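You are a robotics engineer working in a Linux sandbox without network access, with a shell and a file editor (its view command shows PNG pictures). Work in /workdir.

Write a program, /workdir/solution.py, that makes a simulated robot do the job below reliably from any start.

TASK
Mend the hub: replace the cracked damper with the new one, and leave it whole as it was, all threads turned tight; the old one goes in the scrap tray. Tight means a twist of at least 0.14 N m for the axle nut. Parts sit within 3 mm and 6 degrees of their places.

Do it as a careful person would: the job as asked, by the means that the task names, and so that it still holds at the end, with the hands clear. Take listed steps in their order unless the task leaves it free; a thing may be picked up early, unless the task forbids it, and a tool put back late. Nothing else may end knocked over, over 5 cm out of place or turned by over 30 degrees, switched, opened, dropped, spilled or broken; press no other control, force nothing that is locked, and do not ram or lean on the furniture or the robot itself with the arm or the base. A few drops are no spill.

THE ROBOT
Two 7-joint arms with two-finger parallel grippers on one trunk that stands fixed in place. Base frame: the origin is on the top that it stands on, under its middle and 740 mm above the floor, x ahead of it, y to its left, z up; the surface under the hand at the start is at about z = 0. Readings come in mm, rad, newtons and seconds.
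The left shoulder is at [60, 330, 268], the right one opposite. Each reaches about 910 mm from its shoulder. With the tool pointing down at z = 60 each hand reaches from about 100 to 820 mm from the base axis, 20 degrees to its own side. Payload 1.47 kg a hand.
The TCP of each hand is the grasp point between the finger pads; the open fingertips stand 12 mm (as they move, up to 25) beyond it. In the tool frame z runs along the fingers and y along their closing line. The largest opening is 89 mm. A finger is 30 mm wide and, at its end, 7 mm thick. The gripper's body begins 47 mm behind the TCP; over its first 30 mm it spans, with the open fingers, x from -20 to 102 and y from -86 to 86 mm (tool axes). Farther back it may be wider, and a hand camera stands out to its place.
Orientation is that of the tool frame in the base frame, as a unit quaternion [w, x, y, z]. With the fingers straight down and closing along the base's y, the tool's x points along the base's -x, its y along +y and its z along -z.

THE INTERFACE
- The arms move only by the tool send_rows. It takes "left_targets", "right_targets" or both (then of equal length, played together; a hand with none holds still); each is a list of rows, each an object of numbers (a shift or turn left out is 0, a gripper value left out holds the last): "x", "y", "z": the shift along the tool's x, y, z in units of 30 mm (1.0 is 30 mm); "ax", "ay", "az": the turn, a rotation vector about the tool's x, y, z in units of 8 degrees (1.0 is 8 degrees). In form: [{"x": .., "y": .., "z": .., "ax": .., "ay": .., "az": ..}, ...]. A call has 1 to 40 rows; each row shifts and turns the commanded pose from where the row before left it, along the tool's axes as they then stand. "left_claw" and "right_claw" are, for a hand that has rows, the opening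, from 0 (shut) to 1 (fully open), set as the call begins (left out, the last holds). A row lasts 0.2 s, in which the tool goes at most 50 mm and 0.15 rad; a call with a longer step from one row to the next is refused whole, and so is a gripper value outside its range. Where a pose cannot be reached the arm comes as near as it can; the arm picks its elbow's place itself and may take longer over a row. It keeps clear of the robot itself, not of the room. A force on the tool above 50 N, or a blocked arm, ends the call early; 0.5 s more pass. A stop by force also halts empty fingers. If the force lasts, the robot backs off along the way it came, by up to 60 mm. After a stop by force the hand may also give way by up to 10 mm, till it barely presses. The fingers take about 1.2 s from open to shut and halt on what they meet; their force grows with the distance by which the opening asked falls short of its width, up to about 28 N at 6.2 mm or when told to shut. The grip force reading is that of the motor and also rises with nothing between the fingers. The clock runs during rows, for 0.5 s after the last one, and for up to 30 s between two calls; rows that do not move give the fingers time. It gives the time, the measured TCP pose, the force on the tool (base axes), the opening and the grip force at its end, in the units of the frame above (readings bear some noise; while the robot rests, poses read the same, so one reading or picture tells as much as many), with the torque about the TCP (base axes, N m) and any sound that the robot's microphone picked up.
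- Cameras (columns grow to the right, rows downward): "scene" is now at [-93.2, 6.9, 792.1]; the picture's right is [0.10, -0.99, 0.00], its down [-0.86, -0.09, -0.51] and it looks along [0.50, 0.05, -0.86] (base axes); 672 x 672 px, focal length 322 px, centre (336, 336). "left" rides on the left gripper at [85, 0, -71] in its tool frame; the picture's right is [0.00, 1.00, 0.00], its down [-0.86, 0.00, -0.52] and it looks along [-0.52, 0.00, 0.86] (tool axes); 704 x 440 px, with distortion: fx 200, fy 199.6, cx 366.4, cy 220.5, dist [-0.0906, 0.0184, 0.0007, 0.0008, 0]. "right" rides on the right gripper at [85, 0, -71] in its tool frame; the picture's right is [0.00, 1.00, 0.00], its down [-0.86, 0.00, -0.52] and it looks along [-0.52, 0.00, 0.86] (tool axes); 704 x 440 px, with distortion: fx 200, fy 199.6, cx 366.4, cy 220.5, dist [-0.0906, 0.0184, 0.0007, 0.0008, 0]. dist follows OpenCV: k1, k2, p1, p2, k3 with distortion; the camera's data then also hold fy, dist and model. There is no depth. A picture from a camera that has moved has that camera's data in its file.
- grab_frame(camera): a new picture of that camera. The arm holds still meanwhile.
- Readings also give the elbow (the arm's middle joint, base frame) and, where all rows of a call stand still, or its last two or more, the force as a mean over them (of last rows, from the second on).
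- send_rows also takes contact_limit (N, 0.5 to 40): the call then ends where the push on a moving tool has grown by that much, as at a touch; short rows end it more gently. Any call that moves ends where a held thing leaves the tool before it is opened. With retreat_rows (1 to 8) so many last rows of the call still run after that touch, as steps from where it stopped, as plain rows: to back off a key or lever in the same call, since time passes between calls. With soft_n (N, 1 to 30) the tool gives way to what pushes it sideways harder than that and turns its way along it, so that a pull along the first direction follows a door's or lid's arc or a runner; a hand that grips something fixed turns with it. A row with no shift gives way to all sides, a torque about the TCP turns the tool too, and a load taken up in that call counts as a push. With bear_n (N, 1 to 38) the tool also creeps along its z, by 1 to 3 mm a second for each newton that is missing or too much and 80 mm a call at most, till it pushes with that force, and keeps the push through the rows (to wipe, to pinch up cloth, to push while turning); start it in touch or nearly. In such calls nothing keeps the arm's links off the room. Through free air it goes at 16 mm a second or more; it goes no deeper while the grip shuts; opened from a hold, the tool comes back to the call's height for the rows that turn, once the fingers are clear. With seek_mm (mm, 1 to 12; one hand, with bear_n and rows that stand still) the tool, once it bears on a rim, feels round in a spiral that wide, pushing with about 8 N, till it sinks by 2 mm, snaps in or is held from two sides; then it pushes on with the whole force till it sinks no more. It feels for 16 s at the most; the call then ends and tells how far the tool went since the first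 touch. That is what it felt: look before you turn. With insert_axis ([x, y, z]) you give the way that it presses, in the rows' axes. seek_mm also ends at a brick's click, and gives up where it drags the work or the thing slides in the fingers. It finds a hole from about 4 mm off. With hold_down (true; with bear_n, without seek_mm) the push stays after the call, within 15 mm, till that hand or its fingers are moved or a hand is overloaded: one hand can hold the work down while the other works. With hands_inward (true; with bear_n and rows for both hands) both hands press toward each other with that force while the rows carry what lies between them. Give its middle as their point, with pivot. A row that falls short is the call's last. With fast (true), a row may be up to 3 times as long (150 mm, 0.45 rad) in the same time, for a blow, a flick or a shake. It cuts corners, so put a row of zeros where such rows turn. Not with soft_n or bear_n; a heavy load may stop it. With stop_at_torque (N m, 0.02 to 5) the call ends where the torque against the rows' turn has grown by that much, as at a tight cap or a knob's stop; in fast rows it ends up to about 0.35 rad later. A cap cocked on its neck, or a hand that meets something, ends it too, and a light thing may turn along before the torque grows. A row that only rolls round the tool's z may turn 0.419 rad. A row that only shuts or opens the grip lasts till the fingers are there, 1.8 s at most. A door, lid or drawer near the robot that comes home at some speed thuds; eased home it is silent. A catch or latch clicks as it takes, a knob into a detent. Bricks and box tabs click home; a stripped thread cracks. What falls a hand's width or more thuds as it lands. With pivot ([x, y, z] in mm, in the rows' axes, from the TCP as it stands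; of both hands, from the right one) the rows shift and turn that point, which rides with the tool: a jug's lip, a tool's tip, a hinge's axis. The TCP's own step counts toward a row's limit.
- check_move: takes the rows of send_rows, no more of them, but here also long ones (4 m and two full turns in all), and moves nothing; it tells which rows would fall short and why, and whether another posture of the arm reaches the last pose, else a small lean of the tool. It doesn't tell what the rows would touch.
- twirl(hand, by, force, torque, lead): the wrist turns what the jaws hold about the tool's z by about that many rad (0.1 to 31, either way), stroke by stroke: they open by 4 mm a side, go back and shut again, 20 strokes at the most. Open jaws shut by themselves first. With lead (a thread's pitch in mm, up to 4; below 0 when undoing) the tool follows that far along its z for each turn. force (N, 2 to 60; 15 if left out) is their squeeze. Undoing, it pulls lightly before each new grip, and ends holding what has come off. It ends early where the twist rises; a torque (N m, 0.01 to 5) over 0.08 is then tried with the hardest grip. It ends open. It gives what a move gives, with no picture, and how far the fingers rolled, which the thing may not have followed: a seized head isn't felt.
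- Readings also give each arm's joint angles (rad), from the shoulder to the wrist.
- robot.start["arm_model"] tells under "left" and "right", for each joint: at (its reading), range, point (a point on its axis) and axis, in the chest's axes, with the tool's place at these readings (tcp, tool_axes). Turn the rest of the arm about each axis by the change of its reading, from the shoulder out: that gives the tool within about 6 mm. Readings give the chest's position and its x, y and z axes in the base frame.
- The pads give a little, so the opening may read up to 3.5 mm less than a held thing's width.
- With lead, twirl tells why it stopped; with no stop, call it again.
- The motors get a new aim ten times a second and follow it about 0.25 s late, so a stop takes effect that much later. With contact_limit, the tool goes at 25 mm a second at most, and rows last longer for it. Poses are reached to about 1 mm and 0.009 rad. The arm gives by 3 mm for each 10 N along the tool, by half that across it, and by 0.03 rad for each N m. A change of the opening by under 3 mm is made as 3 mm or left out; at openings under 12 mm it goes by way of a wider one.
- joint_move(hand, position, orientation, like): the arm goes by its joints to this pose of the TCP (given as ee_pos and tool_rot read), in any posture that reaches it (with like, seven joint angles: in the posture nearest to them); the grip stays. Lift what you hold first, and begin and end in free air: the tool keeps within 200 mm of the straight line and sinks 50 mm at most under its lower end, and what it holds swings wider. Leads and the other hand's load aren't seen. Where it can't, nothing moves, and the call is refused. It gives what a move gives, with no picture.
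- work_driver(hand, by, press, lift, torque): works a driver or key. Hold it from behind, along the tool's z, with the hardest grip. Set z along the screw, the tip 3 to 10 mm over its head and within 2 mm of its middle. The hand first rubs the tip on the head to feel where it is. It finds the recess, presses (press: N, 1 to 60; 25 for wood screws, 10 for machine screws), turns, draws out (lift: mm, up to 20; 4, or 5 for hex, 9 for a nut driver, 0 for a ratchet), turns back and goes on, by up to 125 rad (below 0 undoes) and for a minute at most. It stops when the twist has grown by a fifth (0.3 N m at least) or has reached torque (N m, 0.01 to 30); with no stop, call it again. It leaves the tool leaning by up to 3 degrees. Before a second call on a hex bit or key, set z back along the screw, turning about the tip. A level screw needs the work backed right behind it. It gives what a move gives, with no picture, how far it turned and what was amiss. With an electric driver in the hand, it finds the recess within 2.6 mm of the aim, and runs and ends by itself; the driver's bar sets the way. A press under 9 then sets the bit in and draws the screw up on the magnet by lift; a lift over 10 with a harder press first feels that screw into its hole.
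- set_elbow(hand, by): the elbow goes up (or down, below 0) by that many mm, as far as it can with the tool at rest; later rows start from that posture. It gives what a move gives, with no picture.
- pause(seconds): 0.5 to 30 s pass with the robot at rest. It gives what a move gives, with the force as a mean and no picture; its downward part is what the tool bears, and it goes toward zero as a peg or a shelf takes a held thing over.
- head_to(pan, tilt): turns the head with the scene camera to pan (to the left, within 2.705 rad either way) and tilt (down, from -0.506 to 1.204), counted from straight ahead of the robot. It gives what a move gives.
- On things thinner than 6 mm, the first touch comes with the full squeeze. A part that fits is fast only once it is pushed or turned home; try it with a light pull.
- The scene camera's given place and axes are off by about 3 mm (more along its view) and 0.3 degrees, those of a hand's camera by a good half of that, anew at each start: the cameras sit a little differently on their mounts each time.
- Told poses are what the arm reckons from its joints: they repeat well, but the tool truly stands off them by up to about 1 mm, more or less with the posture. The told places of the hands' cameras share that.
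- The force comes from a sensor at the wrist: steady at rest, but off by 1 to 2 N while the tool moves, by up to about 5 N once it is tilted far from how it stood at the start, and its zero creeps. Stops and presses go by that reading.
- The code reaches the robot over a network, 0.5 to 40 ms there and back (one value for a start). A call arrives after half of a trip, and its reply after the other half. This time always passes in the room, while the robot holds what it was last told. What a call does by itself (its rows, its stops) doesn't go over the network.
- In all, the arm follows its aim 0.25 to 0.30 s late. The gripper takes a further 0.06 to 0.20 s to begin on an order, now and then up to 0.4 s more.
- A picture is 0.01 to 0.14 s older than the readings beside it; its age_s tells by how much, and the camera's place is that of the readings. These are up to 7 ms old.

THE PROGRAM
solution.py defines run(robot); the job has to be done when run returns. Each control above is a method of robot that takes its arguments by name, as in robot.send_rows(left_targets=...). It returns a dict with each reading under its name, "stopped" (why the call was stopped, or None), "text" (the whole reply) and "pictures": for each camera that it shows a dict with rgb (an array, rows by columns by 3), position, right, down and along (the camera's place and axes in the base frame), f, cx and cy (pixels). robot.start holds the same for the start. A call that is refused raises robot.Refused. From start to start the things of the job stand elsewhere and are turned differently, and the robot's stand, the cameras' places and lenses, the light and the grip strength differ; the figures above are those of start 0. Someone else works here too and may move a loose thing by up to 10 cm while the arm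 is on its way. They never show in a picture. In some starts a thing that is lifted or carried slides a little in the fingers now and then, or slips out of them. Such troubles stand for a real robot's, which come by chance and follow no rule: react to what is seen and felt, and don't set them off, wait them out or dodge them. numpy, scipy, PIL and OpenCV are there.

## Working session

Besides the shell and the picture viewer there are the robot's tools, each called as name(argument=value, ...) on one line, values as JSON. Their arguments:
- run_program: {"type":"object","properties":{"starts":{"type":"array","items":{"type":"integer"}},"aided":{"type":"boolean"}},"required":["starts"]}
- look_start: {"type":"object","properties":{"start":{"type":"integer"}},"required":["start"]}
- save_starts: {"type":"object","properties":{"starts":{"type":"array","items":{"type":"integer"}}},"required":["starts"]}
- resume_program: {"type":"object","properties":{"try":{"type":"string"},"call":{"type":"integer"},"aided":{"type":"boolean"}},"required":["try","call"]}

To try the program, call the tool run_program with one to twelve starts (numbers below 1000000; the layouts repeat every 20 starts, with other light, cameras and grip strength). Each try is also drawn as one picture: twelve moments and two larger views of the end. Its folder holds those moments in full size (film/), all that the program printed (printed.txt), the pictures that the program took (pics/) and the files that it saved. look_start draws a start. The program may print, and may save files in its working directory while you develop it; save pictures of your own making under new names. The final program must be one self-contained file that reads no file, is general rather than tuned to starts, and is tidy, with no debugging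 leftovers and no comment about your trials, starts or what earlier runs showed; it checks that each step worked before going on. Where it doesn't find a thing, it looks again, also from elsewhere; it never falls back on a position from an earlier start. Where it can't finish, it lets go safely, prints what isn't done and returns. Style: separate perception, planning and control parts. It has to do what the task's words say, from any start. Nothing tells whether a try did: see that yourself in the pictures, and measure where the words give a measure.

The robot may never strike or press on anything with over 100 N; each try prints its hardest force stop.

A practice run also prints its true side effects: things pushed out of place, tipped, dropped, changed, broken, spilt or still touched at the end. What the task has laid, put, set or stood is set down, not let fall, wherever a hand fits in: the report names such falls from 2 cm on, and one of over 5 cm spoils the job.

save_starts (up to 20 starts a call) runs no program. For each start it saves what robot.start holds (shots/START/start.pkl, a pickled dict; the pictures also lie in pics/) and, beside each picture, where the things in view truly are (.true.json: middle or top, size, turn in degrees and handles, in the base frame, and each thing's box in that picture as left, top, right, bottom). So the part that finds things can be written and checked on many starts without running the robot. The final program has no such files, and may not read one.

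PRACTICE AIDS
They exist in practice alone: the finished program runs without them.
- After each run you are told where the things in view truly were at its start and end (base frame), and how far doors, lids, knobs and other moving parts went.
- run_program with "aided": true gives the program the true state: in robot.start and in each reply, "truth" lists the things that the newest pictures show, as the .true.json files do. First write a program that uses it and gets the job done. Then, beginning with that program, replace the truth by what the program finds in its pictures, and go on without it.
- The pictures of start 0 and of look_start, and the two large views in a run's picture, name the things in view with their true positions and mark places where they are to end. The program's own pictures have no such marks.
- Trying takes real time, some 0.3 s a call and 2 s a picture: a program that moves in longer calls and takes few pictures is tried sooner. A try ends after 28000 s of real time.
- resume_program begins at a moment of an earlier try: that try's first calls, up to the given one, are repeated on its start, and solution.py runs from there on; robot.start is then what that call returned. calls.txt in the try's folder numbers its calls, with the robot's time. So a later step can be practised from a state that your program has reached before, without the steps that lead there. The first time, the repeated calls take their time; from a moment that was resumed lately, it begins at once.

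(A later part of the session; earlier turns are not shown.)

```bash
cd /workdir; cat src/30_vision.py
```

```text
# ======================================================================================
# Perception
# ======================================================================================

GOOD_MATCH, FAIR_MATCH = 0.42, 0.3


def edge_tensor(image):
    """For each pixel the edge energy, and its two parts by doubled direction."""
    across, down = (cv2.Scharr(image, -1, dx, 1 - dx) / 32 for dx in (1, 0))
    xx, yy, xy = (across * across).sum(2), (down * down).sum(2), (across * down).sum(2)
    return np.dstack([xx + yy, xx - yy, 2 * xy])


class View:
    """A picture with its camera, and the edge strength in it by direction."""

    def __init__(self, picture, bias=np.eye(4), mount=np.eye(4), screens=(), cast=(0.0, 0.0)):
        self.rgb = np.asarray(picture["rgb"])[:, :, :3].astype(np.float32)
        left, _, right = np.linalg.svd(np.column_stack([picture[k] for k in ("right", "down", "along")]))
        self.told = shift(*picture["position"])
        self.told[:3, :3] = left @ right
        self.pose = bias @ self.told @ mount
        self.focal = np.array([picture["f"], picture.get("fy", picture["f"])], float)
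        self.middle = np.array([picture["cx"], picture["cy"]], float) - 0.5
        self.distortion = np.array(picture.get("dist", np.zeros(5)), float)
        self.screens, self.cast = list(screens), cast
        self.tone = cv2.GaussianBlur(np.sqrt(self.rgb + 4.0), (0, 0), 0.7)
        self.tensor = edge_tensor(self.tone)
        self.grain = float(np.median(self.tensor[..., 0]))
        self.open = np.pad(np.ones(np.subtract(self.rgb.shape[:2], 6), np.float32), 3)

    @property
    def eye(self):
        return self.pose[:3, 3]

    def project(self, points, pose=None):
        pose = self.pose if pose is None else pose
        seen = (np.asarray(points, float) - pose[:3, 3]) @ pose[:3, :3]
        depth = np.maximum(seen[..., 2], 1e-3)
        x, y = np.clip(seen[..., 0] / depth, -4, 4), np.clip(seen[..., 1] / depth, -4, 4)
        k1, k2, p1, p2, k3 = self.distortion
        r2 = x * x + y * y
        gain = 1 + r2 * (k1 + r2 * (k2 + r2 * k3))
        bent = np.stack([x * gain + 2 * p1 * x * y + p2 * (r2 + 2 * x * x),
                         y * gain + p1 * (r2 + 2 * y * y) + 2 * p2 * x * y], axis=-1)
        return bent * self.focal + self.middle

    def inside(self, pixels, border=3):
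        height, width = self.rgb.shape[:2]
        return ((pixels > border) & (pixels < (width - 1 - border, height - 1 - border))).all(axis=-1)

    def outline(self, shape, pose, screens=()):
        """The visible edge points of a shape (own frame), their pixels and their normals in the picture."""
        points, tangents = shape.edges(pose, self.eye, [*self.screens, *screens])
        pixels = self.project(apply(pose, points))
        along = self.project(apply(pose, points + 0.2 * tangents)) - pixels
        length = np.linalg.norm(along, axis=1)
        keep = self.inside(pixels) & (length > 0.3 * np.median(length) if len(length) else True)
        normals = along[keep, ::-1] * (1, -1) / length[keep, None]
        return points[keep], pixels[keep], normals

    def without(self, things):
        """A copy in which the edges of known things are blanked out."""
        view, drawn = copy(self), np.zeros_like(self.open)
        for shape, pose in things:
            others = [thing for thing in things if thing[1] is not pose]
            _, pixels, normals = self.outline(shape, pose, others)
            for a, b in zip(*(np.round(pixels + step * normals[:, ::-1] * (1, -1)).astype(int).tolist() for step in (-1.5, 1.5))):
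                cv2.line(drawn, a, b, 1.0, 2)
        view.open = self.open * (1 - drawn)
        view.tensor = self.tensor * view.open[..., None]
        return view


def sample(image, pixels):
    """Bilinear samples of an image at a rows x columns x 2 array of pixels."""
    pixels = pixels.astype(np.float32)
    return cv2.remap(image, pixels[..., 0], pixels[..., 1], cv2.INTER_LINEAR)


def agreement(view, pixels, normals):
    """From -1 to 1: how clearly an edge with the given normal runs through each pixel."""
    total, even, odd = np.moveaxis(sample(view.tensor, pixels), -1, 0)
    nx, ny = normals[..., 0], normals[..., 1]
    return (even * (nx * nx - ny * ny) + odd * 2 * nx * ny) / (total + 4 * view.grain + 0.01)


def match(view, shape, pose, screens=()):
    """How well a shape at a pose explains the picture's edges; less where little of it is in view."""
    _, pixels, normals = view.outline(shape, pose, screens)
    if len(pixels) < 15:
        return 0.0
    share = len(pixels) / len(shape.edges(pose, view.eye)[0])
    return float(agreement(view, pixels[None], normals).mean()) * min(1.0, math.sqrt(share / 0.4))


def nearest_edges(view, pixels, normals, reach):
    """For each pixel the distance along its normal to the likeliest edge, and a weight for it."""
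    steps = np.linspace(-reach - 1, reach + 1, 41)
    line = pixels[:, None] + normals[:, None] * steps[None, :, None]
    total, even, odd = np.moveaxis(sample(view.tensor, line), -1, 0)
    nx, ny = normals[:, :1], normals[:, 1:]
    strength = np.sqrt(np.maximum(total + even * (nx * nx - ny * ny) + odd * 2 * nx * ny, 0) / 2)
    peak = np.zeros_like(strength)
    peak[:, 1:-1] = (strength[:, 1:-1] >= strength[:, :-2]) & (strength[:, 1:-1] > strength[:, 2:])
    merit = peak * np.maximum(agreement(view, line, normals[:, None]), 0) * np.sqrt(strength)
    best = (merit * np.exp(-(steps / reach) ** 2)).argmax(axis=1)
    crest = np.maximum(strength - 0.6 * strength[np.arange(len(best)), best, None], 0)
    crest *= np.abs(steps - steps[best, None]) < 1.3
    distance = (crest * steps).sum(1) / (crest.sum(1) + 1e-9)
    found = pixels + normals * distance[:, None]
    weight = np.maximum(agreement(view, found[None], normals)[0], 0) * (merit.max(axis=1) > 0)
    return distance, weight


def refine(scene, spread, reaches=(4.0, 3.0, 2.0, 1.5, 1.5), start=0.0):
    """Fit numbers, each expected within its spread of 0, so that the scene's edges meet the pictures'.

    scene(numbers) lists (view, camera pose, shape, shape pose, screens). Returns the numbers.
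    """
    spread = np.asarray(spread, float)
    numbers = np.zeros(len(spread)) + start
    for reach in reaches:
        ties = []
        for view, camera, shape, pose, screens in scene(numbers):
            view.pose = camera
            points, pixels, normals = view.outline(shape, pose, screens)
            distance, weight = nearest_edges(view, pixels, normals, reach) if len(points) else (np.zeros(0),) * 2
            ties.append((points, normals, (pixels * normals).sum(1) + distance, weight))

        def misses(trial):
            return np.concatenate([(view.project(apply(pose, points), camera) * normals).sum(1) - goal
                                   for (view, camera, _, pose, _), (points, normals, goal, _)
                                   in zip(scene(trial), ties)])

        trust = np.concatenate([tie[3] for tie in ties])
        miss = misses(numbers)
        slopes = np.column_stack([(misses(numbers + 0.01 * unit) - miss) / 0.01 for unit in np.eye(len(spread))])
        step = np.zeros(len(spread))
        for _ in range(4):
            weight = trust / (1 + ((miss + slopes @ step) / (0.35 * reach)) ** 2)
            step = -np.linalg.solve(slopes.T @ (slopes * weight[:, None]) + np.diag(spread ** -2.0),
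                                    slopes.T @ (miss * weight) + numbers / spread ** 2)
        numbers = numbers + step
    return numbers


def fit(views, shape, pose, screens=(), spread=(4, 4, 0.3, 0.01, 0.01, 6), **options):
    """The pose near the given one that suits the views best. spread: how far it may shift and turn, in base axes."""
    cameras = [view.pose for view in views]

    def moved(step):
        return shift(*pose[:3, 3]) @ small_move(step) @ shift(*-pose[:3, 3]) @ pose

    return moved(refine(lambda step: [(view, camera, shape, moved(step), screens)
                                      for view, camera in zip(views, cameras)], spread, **options))


class Overhead:
    """A picture redrawn as seen from straight above, on a level square round a point."""

    def __init__(self, view, middle, half, size, detail):
        self.eye, self.middle = view.eye, middle
        self.cell = max(0.9 * np.linalg.norm(view.eye - middle) / view.focal[0], size / detail)
        self.rim = math.ceil(1.7 * size / self.cell)
        self.span = self.rim + math.ceil(half / self.cell)
        steps = np.arange(-self.span, self.span + 1) * self.cell
        pixels = view.project(middle + block(steps, steps, [0]).reshape(len(steps), -1, 3).swapaxes(0, 1))
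        tensor = edge_tensor(sample(view.tone, pixels))
        slopes = tensor[..., 1:] / (tensor[..., :1] + 6 * view.grain + 0.02) * sample(view.open, pixels)[..., None]
        self.planes = cv2.split(cv2.GaussianBlur(slopes.astype(np.float32), (0, 0), 0.8))

    def cells(self, points):
        """Where points show, counted from the middle."""
        sight = points - self.eye
        return (self.eye[:2] + sight[..., :2] * (self.middle[2] - self.eye[2]) / sight[..., 2:] - self.middle[:2]) / self.cell

    def scores(self, shape, pose):
        """How well the shape's outline suits the picture when it is slid to each cell."""
        points, tangents = shape.edges(pose, self.eye)
        places = self.cells(apply(pose, points))
        along = self.cells(apply(pose, points + 0.2 * tangents)) - places
        doubled, length = 2 * np.arctan2(along[:, 0], -along[:, 1]), np.linalg.norm(along, axis=1)
        column, row = np.clip(np.round(places).astype(int).T + self.rim, 0, 2 * self.rim)
        kernels = np.zeros((2, 2 * self.rim + 1, 2 * self.rim + 1), np.float32)
        for kernel, weights in zip(kernels, (np.cos(doubled), np.sin(doubled))):
            np.add.at(kernel, (row, column), weights * length / length.sum())
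        return sum(cv2.filter2D(plane, -1, kernel) for plane, kernel in zip(self.planes, kernels))


def sightings(views, shape, poses, half, rise, detail):
    """Scores and poses where the views show a shape in one of the poses, shifted by up to half across and rise up."""
    seen = apply(poses[0], shape.edges(poses[0], views[0].eye)[0])
    middle = np.r_[np.mean([apply(pose, shape.corners.mean(axis=0)) for pose in poses], axis=0)[:2], np.median(seen[:, 2])]
    size = np.linalg.norm(seen - middle, axis=1).max()
    plans = [Overhead(view, middle, half + rise, size, detail) for view in views]
    cell = min(plan.cell for plan in plans)
    across, up = (np.arange(-round(far / step), round(far / step) + 1) * step for far, step in ((half, cell), (rise, 2 * cell)))
    shifts = block(across, across, up).reshape(len(across), -1, 3)
    lookups = [plan.cells(middle + shifts) + plan.span for plan in plans]
    scores = np.array([np.mean([sample(plan.scores(shape, pose), lookup) for plan, lookup in zip(plans, lookups)], axis=0)
                       for pose in poses])
    best = scores.max(axis=0)
    return [(best[row, column], shift(*shifts[row, column]) @ poses[scores[:, row, column].argmax()])
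            for row, column in np.argwhere((best >= maximum_filter(best, (7, 7 * len(up)))) & (best > 0.12))]


def likeliest(found, count):
    return [pose for _, pose in sorted(found, key=lambda entry: -entry[0])[:count]]


def guesses(view, shape, poses, half, detail=35):
    """Sightings within half of the given poses. Wide fields are cut into tiles, as the slant of view changes."""
    tiles = math.ceil(half / (45 if detail > 20 else 60))
    offsets = (2 * np.arange(tiles) + 1 - tiles) * half / tiles
    return [entry for offset in block(offsets, offsets, [0]) if view.inside(view.project(poses[0][:3, 3] + offset), -20)
            for entry in sightings([view], shape, [shift(*offset) @ pose for pose in poses], half / tiles, 0, detail)]


def possible(view, part, found, things, count):
    """The likeliest of some sightings, well apart, that have the part's colour and are neither in known things nor behind them."""
    poses = []
    for pose in likeliest(found, 400):
        if (len(poses) < count and all(np.linalg.norm(part.middle(pose) - part.middle(other)) > 8 for other in poses)
                and len(view.outline(part.shape, pose, things)[0]) > 0.35 * len(part.shape.edges(pose, view.eye)[0]) > 0
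                and not clashes(part, pose, things) and has_colour(view, part, pose, things)):
            poses.append(pose)
    return poses


def colours_on(view, shape, pose, screens):
    points = view.outline(shape, pose, screens)[0]
    return sample(view.rgb, view.project(apply(pose, 0.8 * points + 0.2 * shape.corners.mean(axis=0)))[None])[0]


def tint(view, shape, pose, screens=()):
    """The logarithms of red over green and of green over blue on a thing, less the camera's cast."""
    colours = np.log(colours_on(view, shape, pose, screens) + 3.0)
    return np.median(colours[:, :2] - colours[:, 1:], axis=0) - view.cast


def has_colour(view, part, pose, screens=()):
    """Whether the thing at a pose has the part's colour. Brass may be bleached by glare."""
    red, yellow = tint(view, part.shape, pose, screens)
    glare = (colours_on(view, part.shape, pose, screens).max(axis=1) > 225).mean() > 0.25
    return {"red": red > 0.45, "brass": yellow - red > (-0.02 if glare else 0.16), "tan": 0.14 < red + yellow < 0.65,
            "black": red + yellow < 0.14, "steel": red + yellow < 0.4}[part.colour]


def contrast(view, part, pose):
    """From 0 to 0.4: how much a part at this pose would stand out in colour from most of what is round it."""
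    pixels = view.project(apply(pose, part.shape.corners))
    oval = ring(1, 0, 16)[:, :2] @ np.linalg.cholesky(np.cov(pixels.T) + np.eye(2) / 10).T
    colours = np.log(sample(view.rgb, pixels.mean(axis=0) + np.multiply.outer((0.3, 0.7, 2.1), oval)) + 6.0)
    steps = colours[2] - np.median(colours[:2], axis=(0, 1))
    return min(np.percentile(np.linalg.norm(1.4 * steps - 1.2 * steps.mean(axis=1, keepdims=True), axis=1), 25), 0.4)


def merit(views, part, pose, screens):
    """How well views bear out a part at a pose; 0 if what lies there has another colour."""
    scores = [match(view, part.shape, pose, screens) for view in views]
    best = views[np.argmax(scores)]
    return float(np.mean(scores)) if max(scores) > 0 and has_colour(best, part, pose, screens) else 0.0


def best_of(views, part, poses, screens, least):
    """Of some poses the one that the views bear out best, or None if they bear out none."""
    score, pose = max([(merit(views, part, pose, screens), pose) for pose in poses], key=lambda entry: entry[0], default=(0, None))
    return pose if score > least else None


def clashes(part, pose, things):
    """Whether a part at this pose would stick in one of the things."""
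    points = apply(pose, part.shape.points[::4])
    return any(shape.holds(apply(inverse(place), points), 2.0).mean() > 0.2 for shape, place in things)


def looks(part, pose, step):
    """A pose turned about the vertical in steps, through all the different looks that this gives the part."""
    period = part.period if abs(pose[2, 2]) > 0.99 else 360
    middle = shift(*part.middle(pose))
    return [middle @ turn("z", angle) @ inverse(middle) @ pose for angle in np.arange(0, period, step)] if period else [pose]


def sought(part):
    """The shape to slide over a picture: of the carrier only its round boss."""
    return BOSS if part is CARRIER else part.shape


def settle(views, part, seed, screens, **options):
    """A part's pose, fitted from a sighting."""
    if part is CARRIER:
        boss = fit(views, BOSS, seed, screens, **options)
        seed = max((boss @ turn("z", angle) for angle in np.arange(-45, 45, 1.5)),
                   key=lambda pose: sum(match(view, CARRIER.shape, pose, screens) for view in views))
    return fit(views, part.shape, seed, screens, **options)


def find(view, part, centre, half, screens=(), count=4):
    """The pose of a part that lies like centre and within half of it, or None if the view shows none."""
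    found = guesses(view, sought(part), looks(part, centre, 90 if part is CARRIER else min(18, 230 / part.radius)), half)
    seeds = [centre, *possible(view, part, found, screens, count)]
    return best_of([view], part, [settle([view], part, seed, screens) for seed in seeds], screens, GOOD_MATCH)


def suspects(view, part, fields, things):
    """Where a view may show a fallen part, the likeliest first. A field is a level pose, its half width and attitudes."""
    view = view.without(things)
    found = [(score + contrast(view, part, pose), pose) for centre, half, attitudes in fields for attitude in attitudes
             for score, pose in guesses(view, sought(part), looks(part, centre @ part.resting(attitude), coarse_step(part)), half, 16)
             if score > 0.22]
    poses = [settle([view], part, seed, things, spread=(4, 4, 2, 4, 4, 6), reaches=(5, 4, 3, 2, 1.5))
             for seed in possible(view, part, found, things, 24)]
    rated = [(merit([view], part, pose, things) + contrast(view, part, pose), pose) for pose in poses]
    return likeliest([entry for entry in rated if entry[0] > 0.58], len(rated))


def coarse_step(part):
    return 90 if part is CARRIER else min(24, 550 / part.radius)


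def locate(views, part, suspect, things):
    """The pose of a part that lies or leans in any way near a suspect, from close views; None if they show none."""
    views, middle = [view.without(things) for view in views], part.middle(suspect)

    def best(attitudes, give, favour):
        found = []
        for attitude in attitudes:
            poses = looks(part, shift(*middle - part.middle(attitude)) @ attitude, coarse_step(part))
            found += sorted(sightings(views, sought(part), poses, 25, 20, 16), key=lambda entry: -entry[0])[:1]
        poses = [settle(views, part, seed, things, spread=(3, 3, 3, give, give, 6), reaches=(7, 6, 5, 4, 3, 2, 1.5))
                 for seed in likeliest([entry for entry in found if not clashes(part, entry[1], things)], 6)]
        return [(merit(views, part, pose, things) + favour, pose) for pose in poses if not clashes(part, pose, things)]

    rated = best(part.attitudes, 0.01, 0.03) + best(part.leanings(), 10, 0.0)
    return next(iter(likeliest([entry for entry in rated if entry[0] > 0.47], 1)), None)


def confirm(view, part, seat, screens):
    """The pose of a part that its seat holds in place, or None if the view does not show it there."""
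    turns = range(-30, 30, 10) if part is NUT else [0]
    spread = (0.1, 0.1, 0.1, 0.01, 0.01, 6 if part is NUT else 0.3)
    poses = [fit([view], part.shape, seat @ turn("z", angle), screens, spread) for angle in turns]
    return best_of([view], part, poses, screens, FAIR_MATCH)


def calibrate(views, carrier, screens):
    """From views of the sprocket all round: the camera's error on its mount, and the sprocket's pose."""
    def scene(numbers):
        return [(view, shift(*numbers[10 + 3 * i:13 + 3 * i]) @ view.told @ small_move(numbers[:6]),
                 CARRIER.shape, carrier @ upright(*numbers[6:10]), screens) for i, view in enumerate(views)]

    def offset(view):
        seen = find(view, CARRIER, carrier, 30)
        return np.zeros(3) if seen is None else (carrier - seen + view.pose - view.told)[:3, 3]

    numbers = refine(scene, [2, 2, 2, 0.2, 0.2, 0.2, 5, 5, 0.3, 2] + [0.1] * 3 * len(views), (3, 3, 2, 1.5, 1.5),
                     start=np.concatenate([np.zeros(10), *map(offset, views)]))
    return small_move(numbers[:6]), carrier @ upright(*numbers[6:10])


def held_pose(view, part, tool, held, screens):
    """A part's pose in the tool frame, or None. It may have slid or swung in the fingers, but that needs clear evidence."""
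    expected = tool @ held
    cases = [(abs(angle) / 300, spun(expected, angle), (1, 1, 0.1, 0.1, 0.1, 1.5)) for angle in (0, -4, 4)]
    cases += [(0.06, raised(expected, -slide), (1, 1, 3, 0.2, 0.2, 1.5)) for slide in (-4, 3, 6, 9, 12)]
    cases += [(0.2, tool @ shift(*held[:3, 3]) @ turn("y", swing) @ shift(*-held[:3, 3]) @ held, (1.5, 1.5, 3, 4, 4, 1.5))
              for swing in (-24, -12, 0, 12, 24)]
    fits = [(doubt, fit([view], part.shape, seed, screens, spread)) for doubt, seed, spread in cases]
    pose = likeliest([(match(view, part.shape, pose, screens) - doubt, pose) for doubt, pose in fits], 1)[0]
    return inverse(tool) @ pose if match(view, part.shape, pose, screens) > FAIR_MATCH else None


def hub_pose(view, hub, covered, screens):
    """The hub's pose near the given one, or None. When it is covered, its sprocket stands in for it."""
    shape, height = (CARRIER.shape, CARRIER.seat) if covered else (HUB, 0.0)
    pose = fit([view], shape, raised(hub, height), screens, (3, 3, 0.1, 0.01, 0.01, 2))
    if match(view, shape, pose, screens) < GOOD_MATCH:
        seeds = likeliest(guesses(view, shape, [spun(raised(hub, height), angle) for angle in (0, -3, 3)], 25), 1)
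        pose = fit([view], shape, (*seeds, pose)[0], screens, (3, 3, 0.1, 0.01, 0.01, 2))
    if match(view, shape, pose, screens) < GOOD_MATCH:
        return None
    return upright(*pose[:2, 3], 0.0, heading(hub if covered else pose))


def cracked_pocket(view, hub):
    """The pocket (hub frame) whose damper is tan and not black, or None if none stands out."""
    warmth = [tint(view, NEW_DAMPER.shape, hub @ pocket, [(HUB, hub)]).sum() for pocket in POCKETS]
    order = np.argsort(warmth)
    return POCKETS[order[-1]] if warmth[order[-1]] - warmth[order[-2]] > 0.2 else None
```

```bash
cd /workdir; cat src/40_planning.py src/50_control.py
```

```text
# ======================================================================================
# Planning
# ======================================================================================

WRIST, WRIST_OFFSET = 250.0, 76.0  # the wrist lies so far behind the TCP, and so far off the tool's axis
LEAST_STRETCH, MOST_STRETCH, MOST_TWIST, MOST_LEAN = 110.0, 635.0, 165.0, 64.0
TURNING_HEIGHT = 250.0            # the hand changes its lean up here, where no two joints of the arm come in line
TOUCH = 1.5                       # fingertips that feel their way down may be planned this far into a surface
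PARKING = {NUT: (160, -45), COLLAR: (160, 15), CARRIER: (55, -185)}
SPARE_ROOM = ((140, -130), (150, 60), (130, 150))


class Obstacle:
    """All the room under some points: their level outline, up to the highest of them."""

    def __init__(self, points, passable=True):
        self.sides = ConvexHull(points[:, :2]).equations
        self.top = float(points[:, 2].max())
        self.passable = passable

    def distances(self, points):
        return (self.sides[:, :2] @ points[:, :2].T + self.sides[:, 2:]).max(axis=0)

    def gap(self, points):
        """The room left by the points. Height counts fourfold, as the hand feels its way down."""
        return float(np.maximum(self.distances(points), 4 * (points[:, 2] - self.top)).min())


def opposite_shoulder(shoulder):
    """The room that the other arm's shoulder claims while that arm rests."""
    return Obstacle(ring(105, 345, centre=(shoulder[0] + 15, math.copysign(45, shoulder[1]) - shoulder[1])))


class Bench:
    """What is known of the bench: where the hub stands, and where each thing was last seen."""

    def __init__(self, hub, shoulders):
        self.board = self.hub = hub
        self.places = {part: self.seat(part) for part in (NUT, WASHER, COLLAR, CARRIER)}
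        self.places[REST] = hub @ REST_PLACE
        self.missing = {TRAY: hub @ shift(70, 280), NEW_DAMPER: hub @ shift(20, 170)}
        self.disturbed = set()
        self.full_pockets = list(POCKETS)
        board, table = block(BOARD_X, BOARD_Y, (BOARD_TOP,)), block((-900, 900), (-900, 900), (0,))
        shirt = block((-150, 300), (BOARD_Y[1] + 50, 700), (90,))
        leaflet = [block((BOARD_X[1] + 10 + top / 3, 500), (-570, -20), (top + 90,)) for top in (0, 90, 180)]
        self.surroundings = [Obstacle(apply(hub, points)) for points in (board, table, shirt, *leaflet)]
        self.surroundings += [Obstacle(ring(radius, top, centre=centre), passable=False) for centre, radius, top
                              in [((10, 0), 55, 600), *((shoulder[:2], 80, 330) for shoulder in shoulders)]]

    def seat(self, part):
        return raised(self.hub, part.seat)

    def on_axle(self, pose):
        return apart(pose, self.hub) < 5 and CARRIER.seat - 5 < pose[2, 3] < AXLE_TOP and pose[2, 2] > 0

    def in_pocket(self, pose):
        steps = [np.abs(step_between(self.hub @ pocket, pose)) for pocket in POCKETS]
        return any(step[:3].max() < 3.5 and step[3:].max() < 6 for step in steps)

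    def seated(self, pose):
        return self.on_axle(pose) or self.in_pocket(pose)

    @property
    def covered(self):
        return CARRIER in self.places and np.abs(step_between(self.seat(CARRIER), self.places[CARRIER])[:3]).max() < 3

    def move_hub(self, hub):
        self.places.update({part: hub @ inverse(self.hub) @ pose for part, pose in self.places.items() if self.seated(pose)})
        self.hub = hub

    def note(self, part, pose):
        self.places[part] = shift(*(self.hub - pose)[:2, 3]) @ pose if self.on_axle(pose) else pose
        self.missing.pop(part, None)

    def last_seen(self, part):
        return self.places.get(part, self.missing.get(part))

    def lose(self, part, near):
        self.places.pop(part, None)
        self.missing[part] = near

    def disturb(self, part):
        """Notes that a part may now lie in any way."""
        self.lose(part, self.last_seen(part))
        self.disturbed.add(part)

    def landings(self, part, near):
        """Where a part that was lost near a place may lie: level poses, each with its half width and the attitudes."""
        below = shift(*near[:2, 3], BOARD_TOP)
        top = raised(self.hub, CARRIER.seat + SPROCKET_TOP if self.covered else RIM_TOP + 6)
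        return [(below, 230, part.attitudes), (below, 110, part.leanings()), (raised(self.hub, BLOCK_TOP), 90, part.attitudes),
                (top, 60, part.leanings()), (self.seat(part), 45 if part.period == 360 else 10, [LEVEL])]

    def things(self, without=()):
        """The shape and pose of the hub and of all that lies on and around it."""
        things = [] if HUB in without else [(HUB, self.hub)]
        things += [(NEW_DAMPER.shape, self.hub @ pocket) for pocket in self.full_pockets]
        return things + [(part.shape, pose) for part, pose in self.places.items() if part not in without]

    def obstacles(self, without=()):
        return self.surroundings + [Obstacle(apply(pose, hull.points))
                                    for shape, pose in self.things(without) for hull in shape.hulls]

    def free_spot(self, part, wish, room=25.0):
        """The place on the board nearest to wish (board frame) with that much room round the part."""
        edge = part.radius + 10
        spots = block(*(np.arange(low + edge, high - edge, 5) for low, high in (BOARD_X, BOARD_Y)), (BOARD_TOP,))
        gaps = np.min([obstacle.distances(apply(self.board, spots))
                       for obstacle in self.obstacles([part]) if obstacle.top > BOARD_TOP + 1], axis=0)
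        cost = np.linalg.norm(spots[:, :2] - wish, axis=1) + 30 * np.maximum(part.radius + room - gaps, 0)
        return self.board @ shift(*spots[cost.argmin()])

    def clearance(self, part, pose):
        """How far a part has to rise to come free of a place."""
        if self.on_axle(pose):
            return AXLE_TOP - pose[2, 3]
        return 25.0 if apply(pose, part.shape.corners)[:, 2].min() > BOARD_TOP + 2 else 5.0


def all_round(pose, step=30):
    """The pose turned about the vertical in steps."""
    return [spun(pose, angle) for angle in range(0, 360, step)]


def gap_between(part, first, second):
    """How far a part has moved or turned from one pose to the other, in mm."""
    turned = abs(wrap(step_between(first, second)[5], part.period)) if part.period else 0.0
    return max(float(np.linalg.norm(part.middle(first) - part.middle(second))), math.radians(turned) * min(part.radius, 30) / 2)


def bearing(shoulder, pose):
    return math.degrees(math.atan2(pose[1, 3] - shoulder[1], pose[0, 3] - shoulder[0]))


def awkwardness(hand, tool, widths, obstacles):
    """How tight a tool pose is for the arm and among the obstacles; infinite if it cannot be had.

    Poses like one that has failed before count as tighter.
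    """
    wrist, lean = backed(tool, WRIST), 180 - tilt(tool)
    reach = float(np.linalg.norm(wrist[:2, 3] - hand.shoulder[:2]))
    stretch = math.hypot(max(reach - WRIST_OFFSET, 0), wrist[2, 3] - hand.shoulder[2])
    twist = abs(wrap(heading(tool) - bearing(hand.shoulder, wrist)))
    margins = [(MOST_STRETCH - stretch) / 4, (min(stretch, reach) - LEAST_STRETCH) / 5, (MOST_TWIST - twist) / 2, 2 * (MOST_LEAN - lean)]
    if min(margins) <= 0:
        return math.inf
    points = apply(tool, np.vstack([hand_points(width) for width in widths]))
    for obstacle in [hand.neighbour, *obstacles]:
        margins.append(obstacle.gap(points))
        if margins[-1] <= 0:
            return math.inf
    setbacks = sum(apart(tool, pose) < 50 and np.trace(tool[:3, :3].T @ pose[:3, :3]) > 2.8 for pose in hand.setbacks)
    return float(np.exp(-np.array(margins) / 6).sum()) + twist / 3000 + reach / 5000 + lean / 100 + 3 * setbacks


@dataclass
class Plan:
    """Which hand takes a part with which grip, and a function that lists where the part may go."""
    hand: "Hand"
    grip: Grip
    goals: callable
    cost: float


def easiest_goal(hand, grip, tool, held, goals, obstacles):
    """The cost and pose of the easiest goal for a part that is held like this by a hand now at tool."""
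    def cost(goal):
        end = raised(goal, TOUCH + grip.slack) @ inverse(held)
        return (awkwardness(hand, end, (grip.width, grip.opening), obstacles)
                + abs(wrap(heading(end) - heading(tool))) / 3000)

    return min(((cost(goal), goal) for goal in goals), key=lambda entry: entry[0])


def plan_carry(hands, grips, start, goals, obstacles):
    """The easiest plan by which to take a part from start to one of the poses that goals() lists, or None."""
    beginnings = [(grip.drawback + awkwardness(hand, raised(start, TOUCH) @ grip.tool, (grip.width, grip.opening), obstacles),
                   hand, grip) for hand in hands for grip in grips]
    best, poses = Plan(None, None, goals, math.inf), goals()
    for first, hand, grip in sorted(beginnings, key=lambda entry: entry[0]):
        if first < best.cost:
            cost = first + easiest_goal(hand, grip, start @ grip.tool, inverse(grip.tool), poses, obstacles)[0]
            best = min(best, Plan(hand, grip, goals, cost), key=lambda plan: plan.cost)
    return best if best.hand else None


def spare_places(bench, part, attitude):
    """A function that lists poses in this attitude on free parts of the board.

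    A part on its side is laid lengthwise on the board, where a hand has room to lean over either end.
    """
    return lambda: [pose for wish in SPARE_ROOM for pose in all_round(bench.free_spot(part, wish, 50) @ part.resting(attitude))
                    if abs(pose[:3, 2] @ bench.board[:3, 0]) < 0.3]


def plan_relay(hands, bench, part):
    """A plan that moves an awkwardly lying part to a free place, or None.

    It is turned as nearly upright as one grip allows. If none can turn it, it goes to where one can.
    """
    start, grips, obstacles = bench.places[part], part.grips + part.spare_grips, bench.obstacles([part])
    rank = np.argmax(part.likeness(start))

    def righting(pose):
        plans = (plan_carry(hands, grips, pose, spare_places(bench, part, attitude), obstacles) for attitude in part.attitudes[:rank])
        return next(filter(None, plans), None)

    def moving():
        places = [pose for pose in spare_places(bench, part, part.attitudes[rank])() if rank == 0 or righting(pose)]
        return plan_carry(hands, grips, start, lambda: places, obstacles) if places else None

    return righting(start) or moving()


def plan_drag(hands, bench, part):
    """For a part that is hemmed in: a hand, and the poses between which its shut fingertips draw it out. Or None."""
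    pose, obstacles, strokes = bench.places[part], bench.obstacles([part]), []
    top = shift(*part.middle(pose)[:2], apply(pose, part.shape.corners)[:, 2].max())
    for direction in ALL_ROUND:
        for lean, flip in ((20, 90), (20, 270), (35, 90), (35, 270), (50, 90), (50, 270)):
            stroke = [top @ turn("z", direction) @ shift(x) @ turn("y", lean) @ hand_down(-7, 0, finger_reach(0), flip) for x in (0, 45)]
            strokes += [(sum(awkwardness(hand, tool, [0], obstacles) for tool in stroke), hand, stroke) for hand in hands]
    cost, hand, stroke = min(strokes, key=lambda entry: entry[0])
    return (hand, *stroke) if cost < math.inf else None


def viewpoint(hands, target, height, back, obstacles):
    """The easiest hand and tool pose that look down on a place, from higher up if need be."""
    views = [(hand, hand_down(*target[:2, 3], height + extra, direction) @ shift(-back - extra), extra)
             for hand in hands for direction in ALL_ROUND for extra in (0, 70, 140)]
    return min(views, key=lambda view: view[2] + awkwardness(view[0], view[1], [FULL_OPENING], obstacles))[:2]


def close_viewpoints(hands, bench, part, pose):
    """A hand, and three tool poses in which its camera has a clear and close view of a part from different sides."""
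    middle, obstacles = part.middle(pose), bench.obstacles()
    lowest = apply(pose, part.shape.corners)[:, 2].max() + 40 + part.radius / 2

    def clear(tool):
        return not any(shape.hides(apply(inverse(place) @ tool, CAMERA), apply(inverse(place), [middle + (0, 0, 10)]), 0).any()
                       for shape, place in bench.things() if not bench.on_axle(pose))

    tools = [(extra / 60, hand_down(*middle[:2], lowest + extra, direction)) for direction in ALL_ROUND for extra in (0, 40, 80, 130, 190)]
    tools = [(cost + 20 * (not clear(tool)), tool) for cost, tool in tools]
    choices = []
    for hand in hands:
        rated, chosen = [(cost + awkwardness(hand, tool, [FULL_OPENING], obstacles), tool) for cost, tool in tools], []
        for _ in range(3):
            chosen.append(min(rated, key=lambda entry: entry[0]))
            rated = [(cost + 4 * max(tool[:2, 0] @ chosen[-1][1][:2, 0] + 0.3, 0) ** 2, tool) for cost, tool in rated]
        choices.append((sum(cost for cost, _ in chosen), hand, [tool for cost, tool in chosen if cost < math.inf]))
    return min(choices, key=lambda entry: entry[0])[1:]


def route(hand, goal, points, obstacles):
    """Legs of tool poses up, across and down to the goal that keep the points (tool frame) over the obstacles.

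    The hand turns the way round that keeps its last joint within its range.
    """
    start = hand.aim
    swing = wrap(bearing(hand.shoulder, backed(goal, WRIST)) - bearing(hand.shoulder, backed(start, WRIST)))
    spin = wrap(hand.twist + heading(goal) - heading(start) - swing) - hand.twist + swing
    leans = [step_between(hand_down(*pose[:3, 3], heading(pose)), pose) for pose in (start, goal)]

    def between(share, height):
        return (hand_down(*(start[:2, 3] + share * (goal[:2, 3] - start[:2, 3])), height, heading(start) + share * spin)
                @ small_move((1 - share) * leans[0] + share * leans[1]))

    swept = np.vstack([apply(between(share, 0.0), points) for share in np.linspace(0, 1, 25)])
    height = max(BOARD_TOP + 25 - swept[:, 2].min(), TURNING_HEIGHT * (np.abs(leans[0] - leans[1]).max() > 15))
    for obstacle in obstacles:
        near = obstacle.distances(swept) < 15
        if obstacle.passable and near.any():
            height = max(height, obstacle.top + 15 - swept[near, 2].min())
    first, last = max(start[2, 3], height), max(goal[2, 3], height)
    shares = np.linspace(0, 1, math.ceil(max(abs(spin) / 150, np.linalg.norm(leans) / 20)) + 2)[1:]
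    return [between(0, first)], [between(share, first + share * (last - first)) for share in shares], [goal]


# ======================================================================================
# Control
# ======================================================================================

HOVER = 45.0
OUT_OF_REACH = "out of reach"


class Mishap(Exception):
    """A step went wrong in a way that another try may put right."""


class Unreachable(Mishap):
    """An arm has stopped short of a pose that it cannot take."""


class Slip(Mishap):
    """A part has left the fingers."""

    def __init__(self, part, pose):
        super().__init__(f"the {part.name} slipped out of the fingers")
        self.part, self.pose = part, pose


class Stuck(Exception):
    """The job cannot go on."""


class Link:
    """The robot, with its newest readings."""

    def __init__(self, robot):
        self.robot = robot
        self.readings = dict(robot.start)

    def call(self, control, **arguments):
        """Runs a control, and returns why it stopped or None."""
        try:
            self.readings.update(getattr(self.robot, control)(**arguments))
        except self.robot.Refused as refusal:
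            raise Mishap(f"the robot refused a call: {refusal}") from refusal
        return self.readings["stopped"] or (OUT_OF_REACH if OUT_OF_REACH in self.readings["text"] else None)


@dataclass
class Load:
    """A part in the fingers, with its pose in the tool frame."""
    part: Part
    grip: Grip
    pose: np.ndarray


def rows_between(start, goal, pace):
    """The rows of a straight move in steps of at most pace."""
    way, rotation = np.split(step_between(start, goal), 2)
    count = math.ceil(max(np.linalg.norm(way) / pace, np.linalg.norm(rotation) / 8.0) - 1e-3)
    steps = [small_move([0, 0, 0, *rotation * k / count])[:3, :3].T @ way / count for k in range(count)]
    return [dict(zip(("x", "y", "z", "ax", "ay", "az"), np.r_[step / 30.0, rotation / count / 8.0].tolist()))
            for step in steps]


class Hand:
    """One arm with its gripper and camera."""

    def __init__(self, link, side):
        self.link, self.side = link, side
        model = link.readings["arm_model"][side]
        self.shoulder = np.add(model["point"][0], link.readings["chest position"])
        self.neighbour = opposite_shoulder(self.shoulder)
        self.roll_sense = -np.sign(np.dot(model["axis"][6], model["tool_axes"][2]))
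        self.bias, self.mount, self.cast = np.eye(4), np.eye(4), np.zeros(2)
        self.load, self.setbacks = None, []
        self.aim = self.pose

    def reading(self, name):
        return np.array(self.link.readings[f"{self.side}_{name}"], float)

    @property
    def pose(self):
        pose = shift(*self.reading("ee_pos"))
        pose[:3, :3] = Rotation.from_quat(np.roll(self.reading("tool_rot"), -1)).as_matrix()
        return self.bias @ pose

    @property
    def width(self):
        return float(self.reading("gripper_width"))

    @property
    def twist(self):
        """How far the last joint has turned the hand to the left, seen from above."""
        return self.roll_sense * math.degrees(self.reading("joint angles")[6])

    @property
    def rest_pose(self):
        outward = np.sign(self.shoulder[1])
        return hand_down(self.shoulder[0] + 250, self.shoulder[1] + 130 * outward, 330, 0)

    def correct(self, bias, mount, cast):
        self.aim = bias @ inverse(self.bias) @ self.aim
        self.bias, self.mount, self.cast = bias, mount, cast

    def look(self):
        picture = self.link.robot.grab_frame(camera=self.side)["pictures"][self.side]
        return View(picture, self.bias, self.mount, [(hand_shape(self.width), self.pose)], self.cast)

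    def send(self, rows, opening=None, **options):
        if opening is not None:
            options[f"{self.side}_claw"] = min(opening / FULL_OPENING, 1.0)
        stopped = self.link.call("send_rows", **{f"{self.side}_targets": rows}, **options)
        if self.load and (self.width < 0.7 * self.load.grip.width or "left the tool" in (stopped or "")):
            load, self.load, self.aim = self.load, None, self.pose
            self.set_opening(load.grip.opening)
            raise Slip(load.part, self.pose @ load.pose)
        return stopped

    def move(self, *legs, pace=45.0, opening=None, **options):
        """Goes through each leg's poses, with a halt after each leg. With a contact limit a touch may end the move."""
        rows, goal = [], self.aim
        for leg in legs:
            before = len(rows)
            for pose in leg if isinstance(leg, list) else [leg]:
                rows, goal = rows + rows_between(goal, pose, pace), pose
            rows += [{}] * (len(rows) > before)
        rows, stopped = rows[:-1] or [{}], None
        while rows and not stopped:
            rows, stopped = rows[40:], self.send(rows[:40], opening, **options)
        error = step_between(goal, self.pose)
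        arrived = not stopped and np.abs(error).max() < 6
        self.aim = goal @ small_move(0.25 * error) if arrived else self.pose
        if stopped == OUT_OF_REACH or not (arrived or stopped and "contact_limit" in options):
            self.setbacks.append(goal)
            trouble = Unreachable if stopped == OUT_OF_REACH else Mishap
            raise trouble(f"the {self.side} hand did not get to its goal: {stopped or 'it fell short'}")

    def set_opening(self, opening):
        self.send([{}], opening)

    def let_go(self, opening):
        """Opens the fingers and draws them back."""
        self.load = None
        self.set_opening(opening)
        self.move(backed(self.aim, HOVER), pace=15)

    def raise_elbow(self):
        """Brings an elbow that has swung outward back up, clear of the room."""
        if abs(self.reading("elbow")[1]) > abs(self.shoulder[1]) + 120:
            self.link.call("set_elbow", hand=self.side, by=200)
            self.aim = self.pose

    def unwind(self):
        """If shoulder or wrist have twisted far round, goes up high and back into the arm's plainest posture."""
        if np.abs(self.reading("joint angles")[[2, 4]]).max() > (2.3 if self.load else 1.5):
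            with suppress(Unreachable):
                self.move(raised(self.aim, max(380 - self.aim[2, 3], 0)))
            if self.pose[2, 3] > TURNING_HEIGHT:
                self.link.call("joint_move", hand=self.side, position=(self.shoulder + (260, 0, 130)).tolist(),
                               orientation=[0, 1, 0, 0], like=[0, -0.7, 0, 2.1, 0, 1.7, 0])
                self.aim = self.pose

    def seek(self):
        """Presses the held part on, feeling round for its fit."""
        self.send([{}] * 3, bear_n=8, seek_mm=3)
        self.aim = self.pose

    def twirl(self, by, torque):
        stopped = self.link.call("twirl", hand=self.side, by=by, force=30, torque=torque,
                                 lead=math.copysign(THREAD_PITCH, by))
        self.aim = self.pose
        return stopped or ""
```

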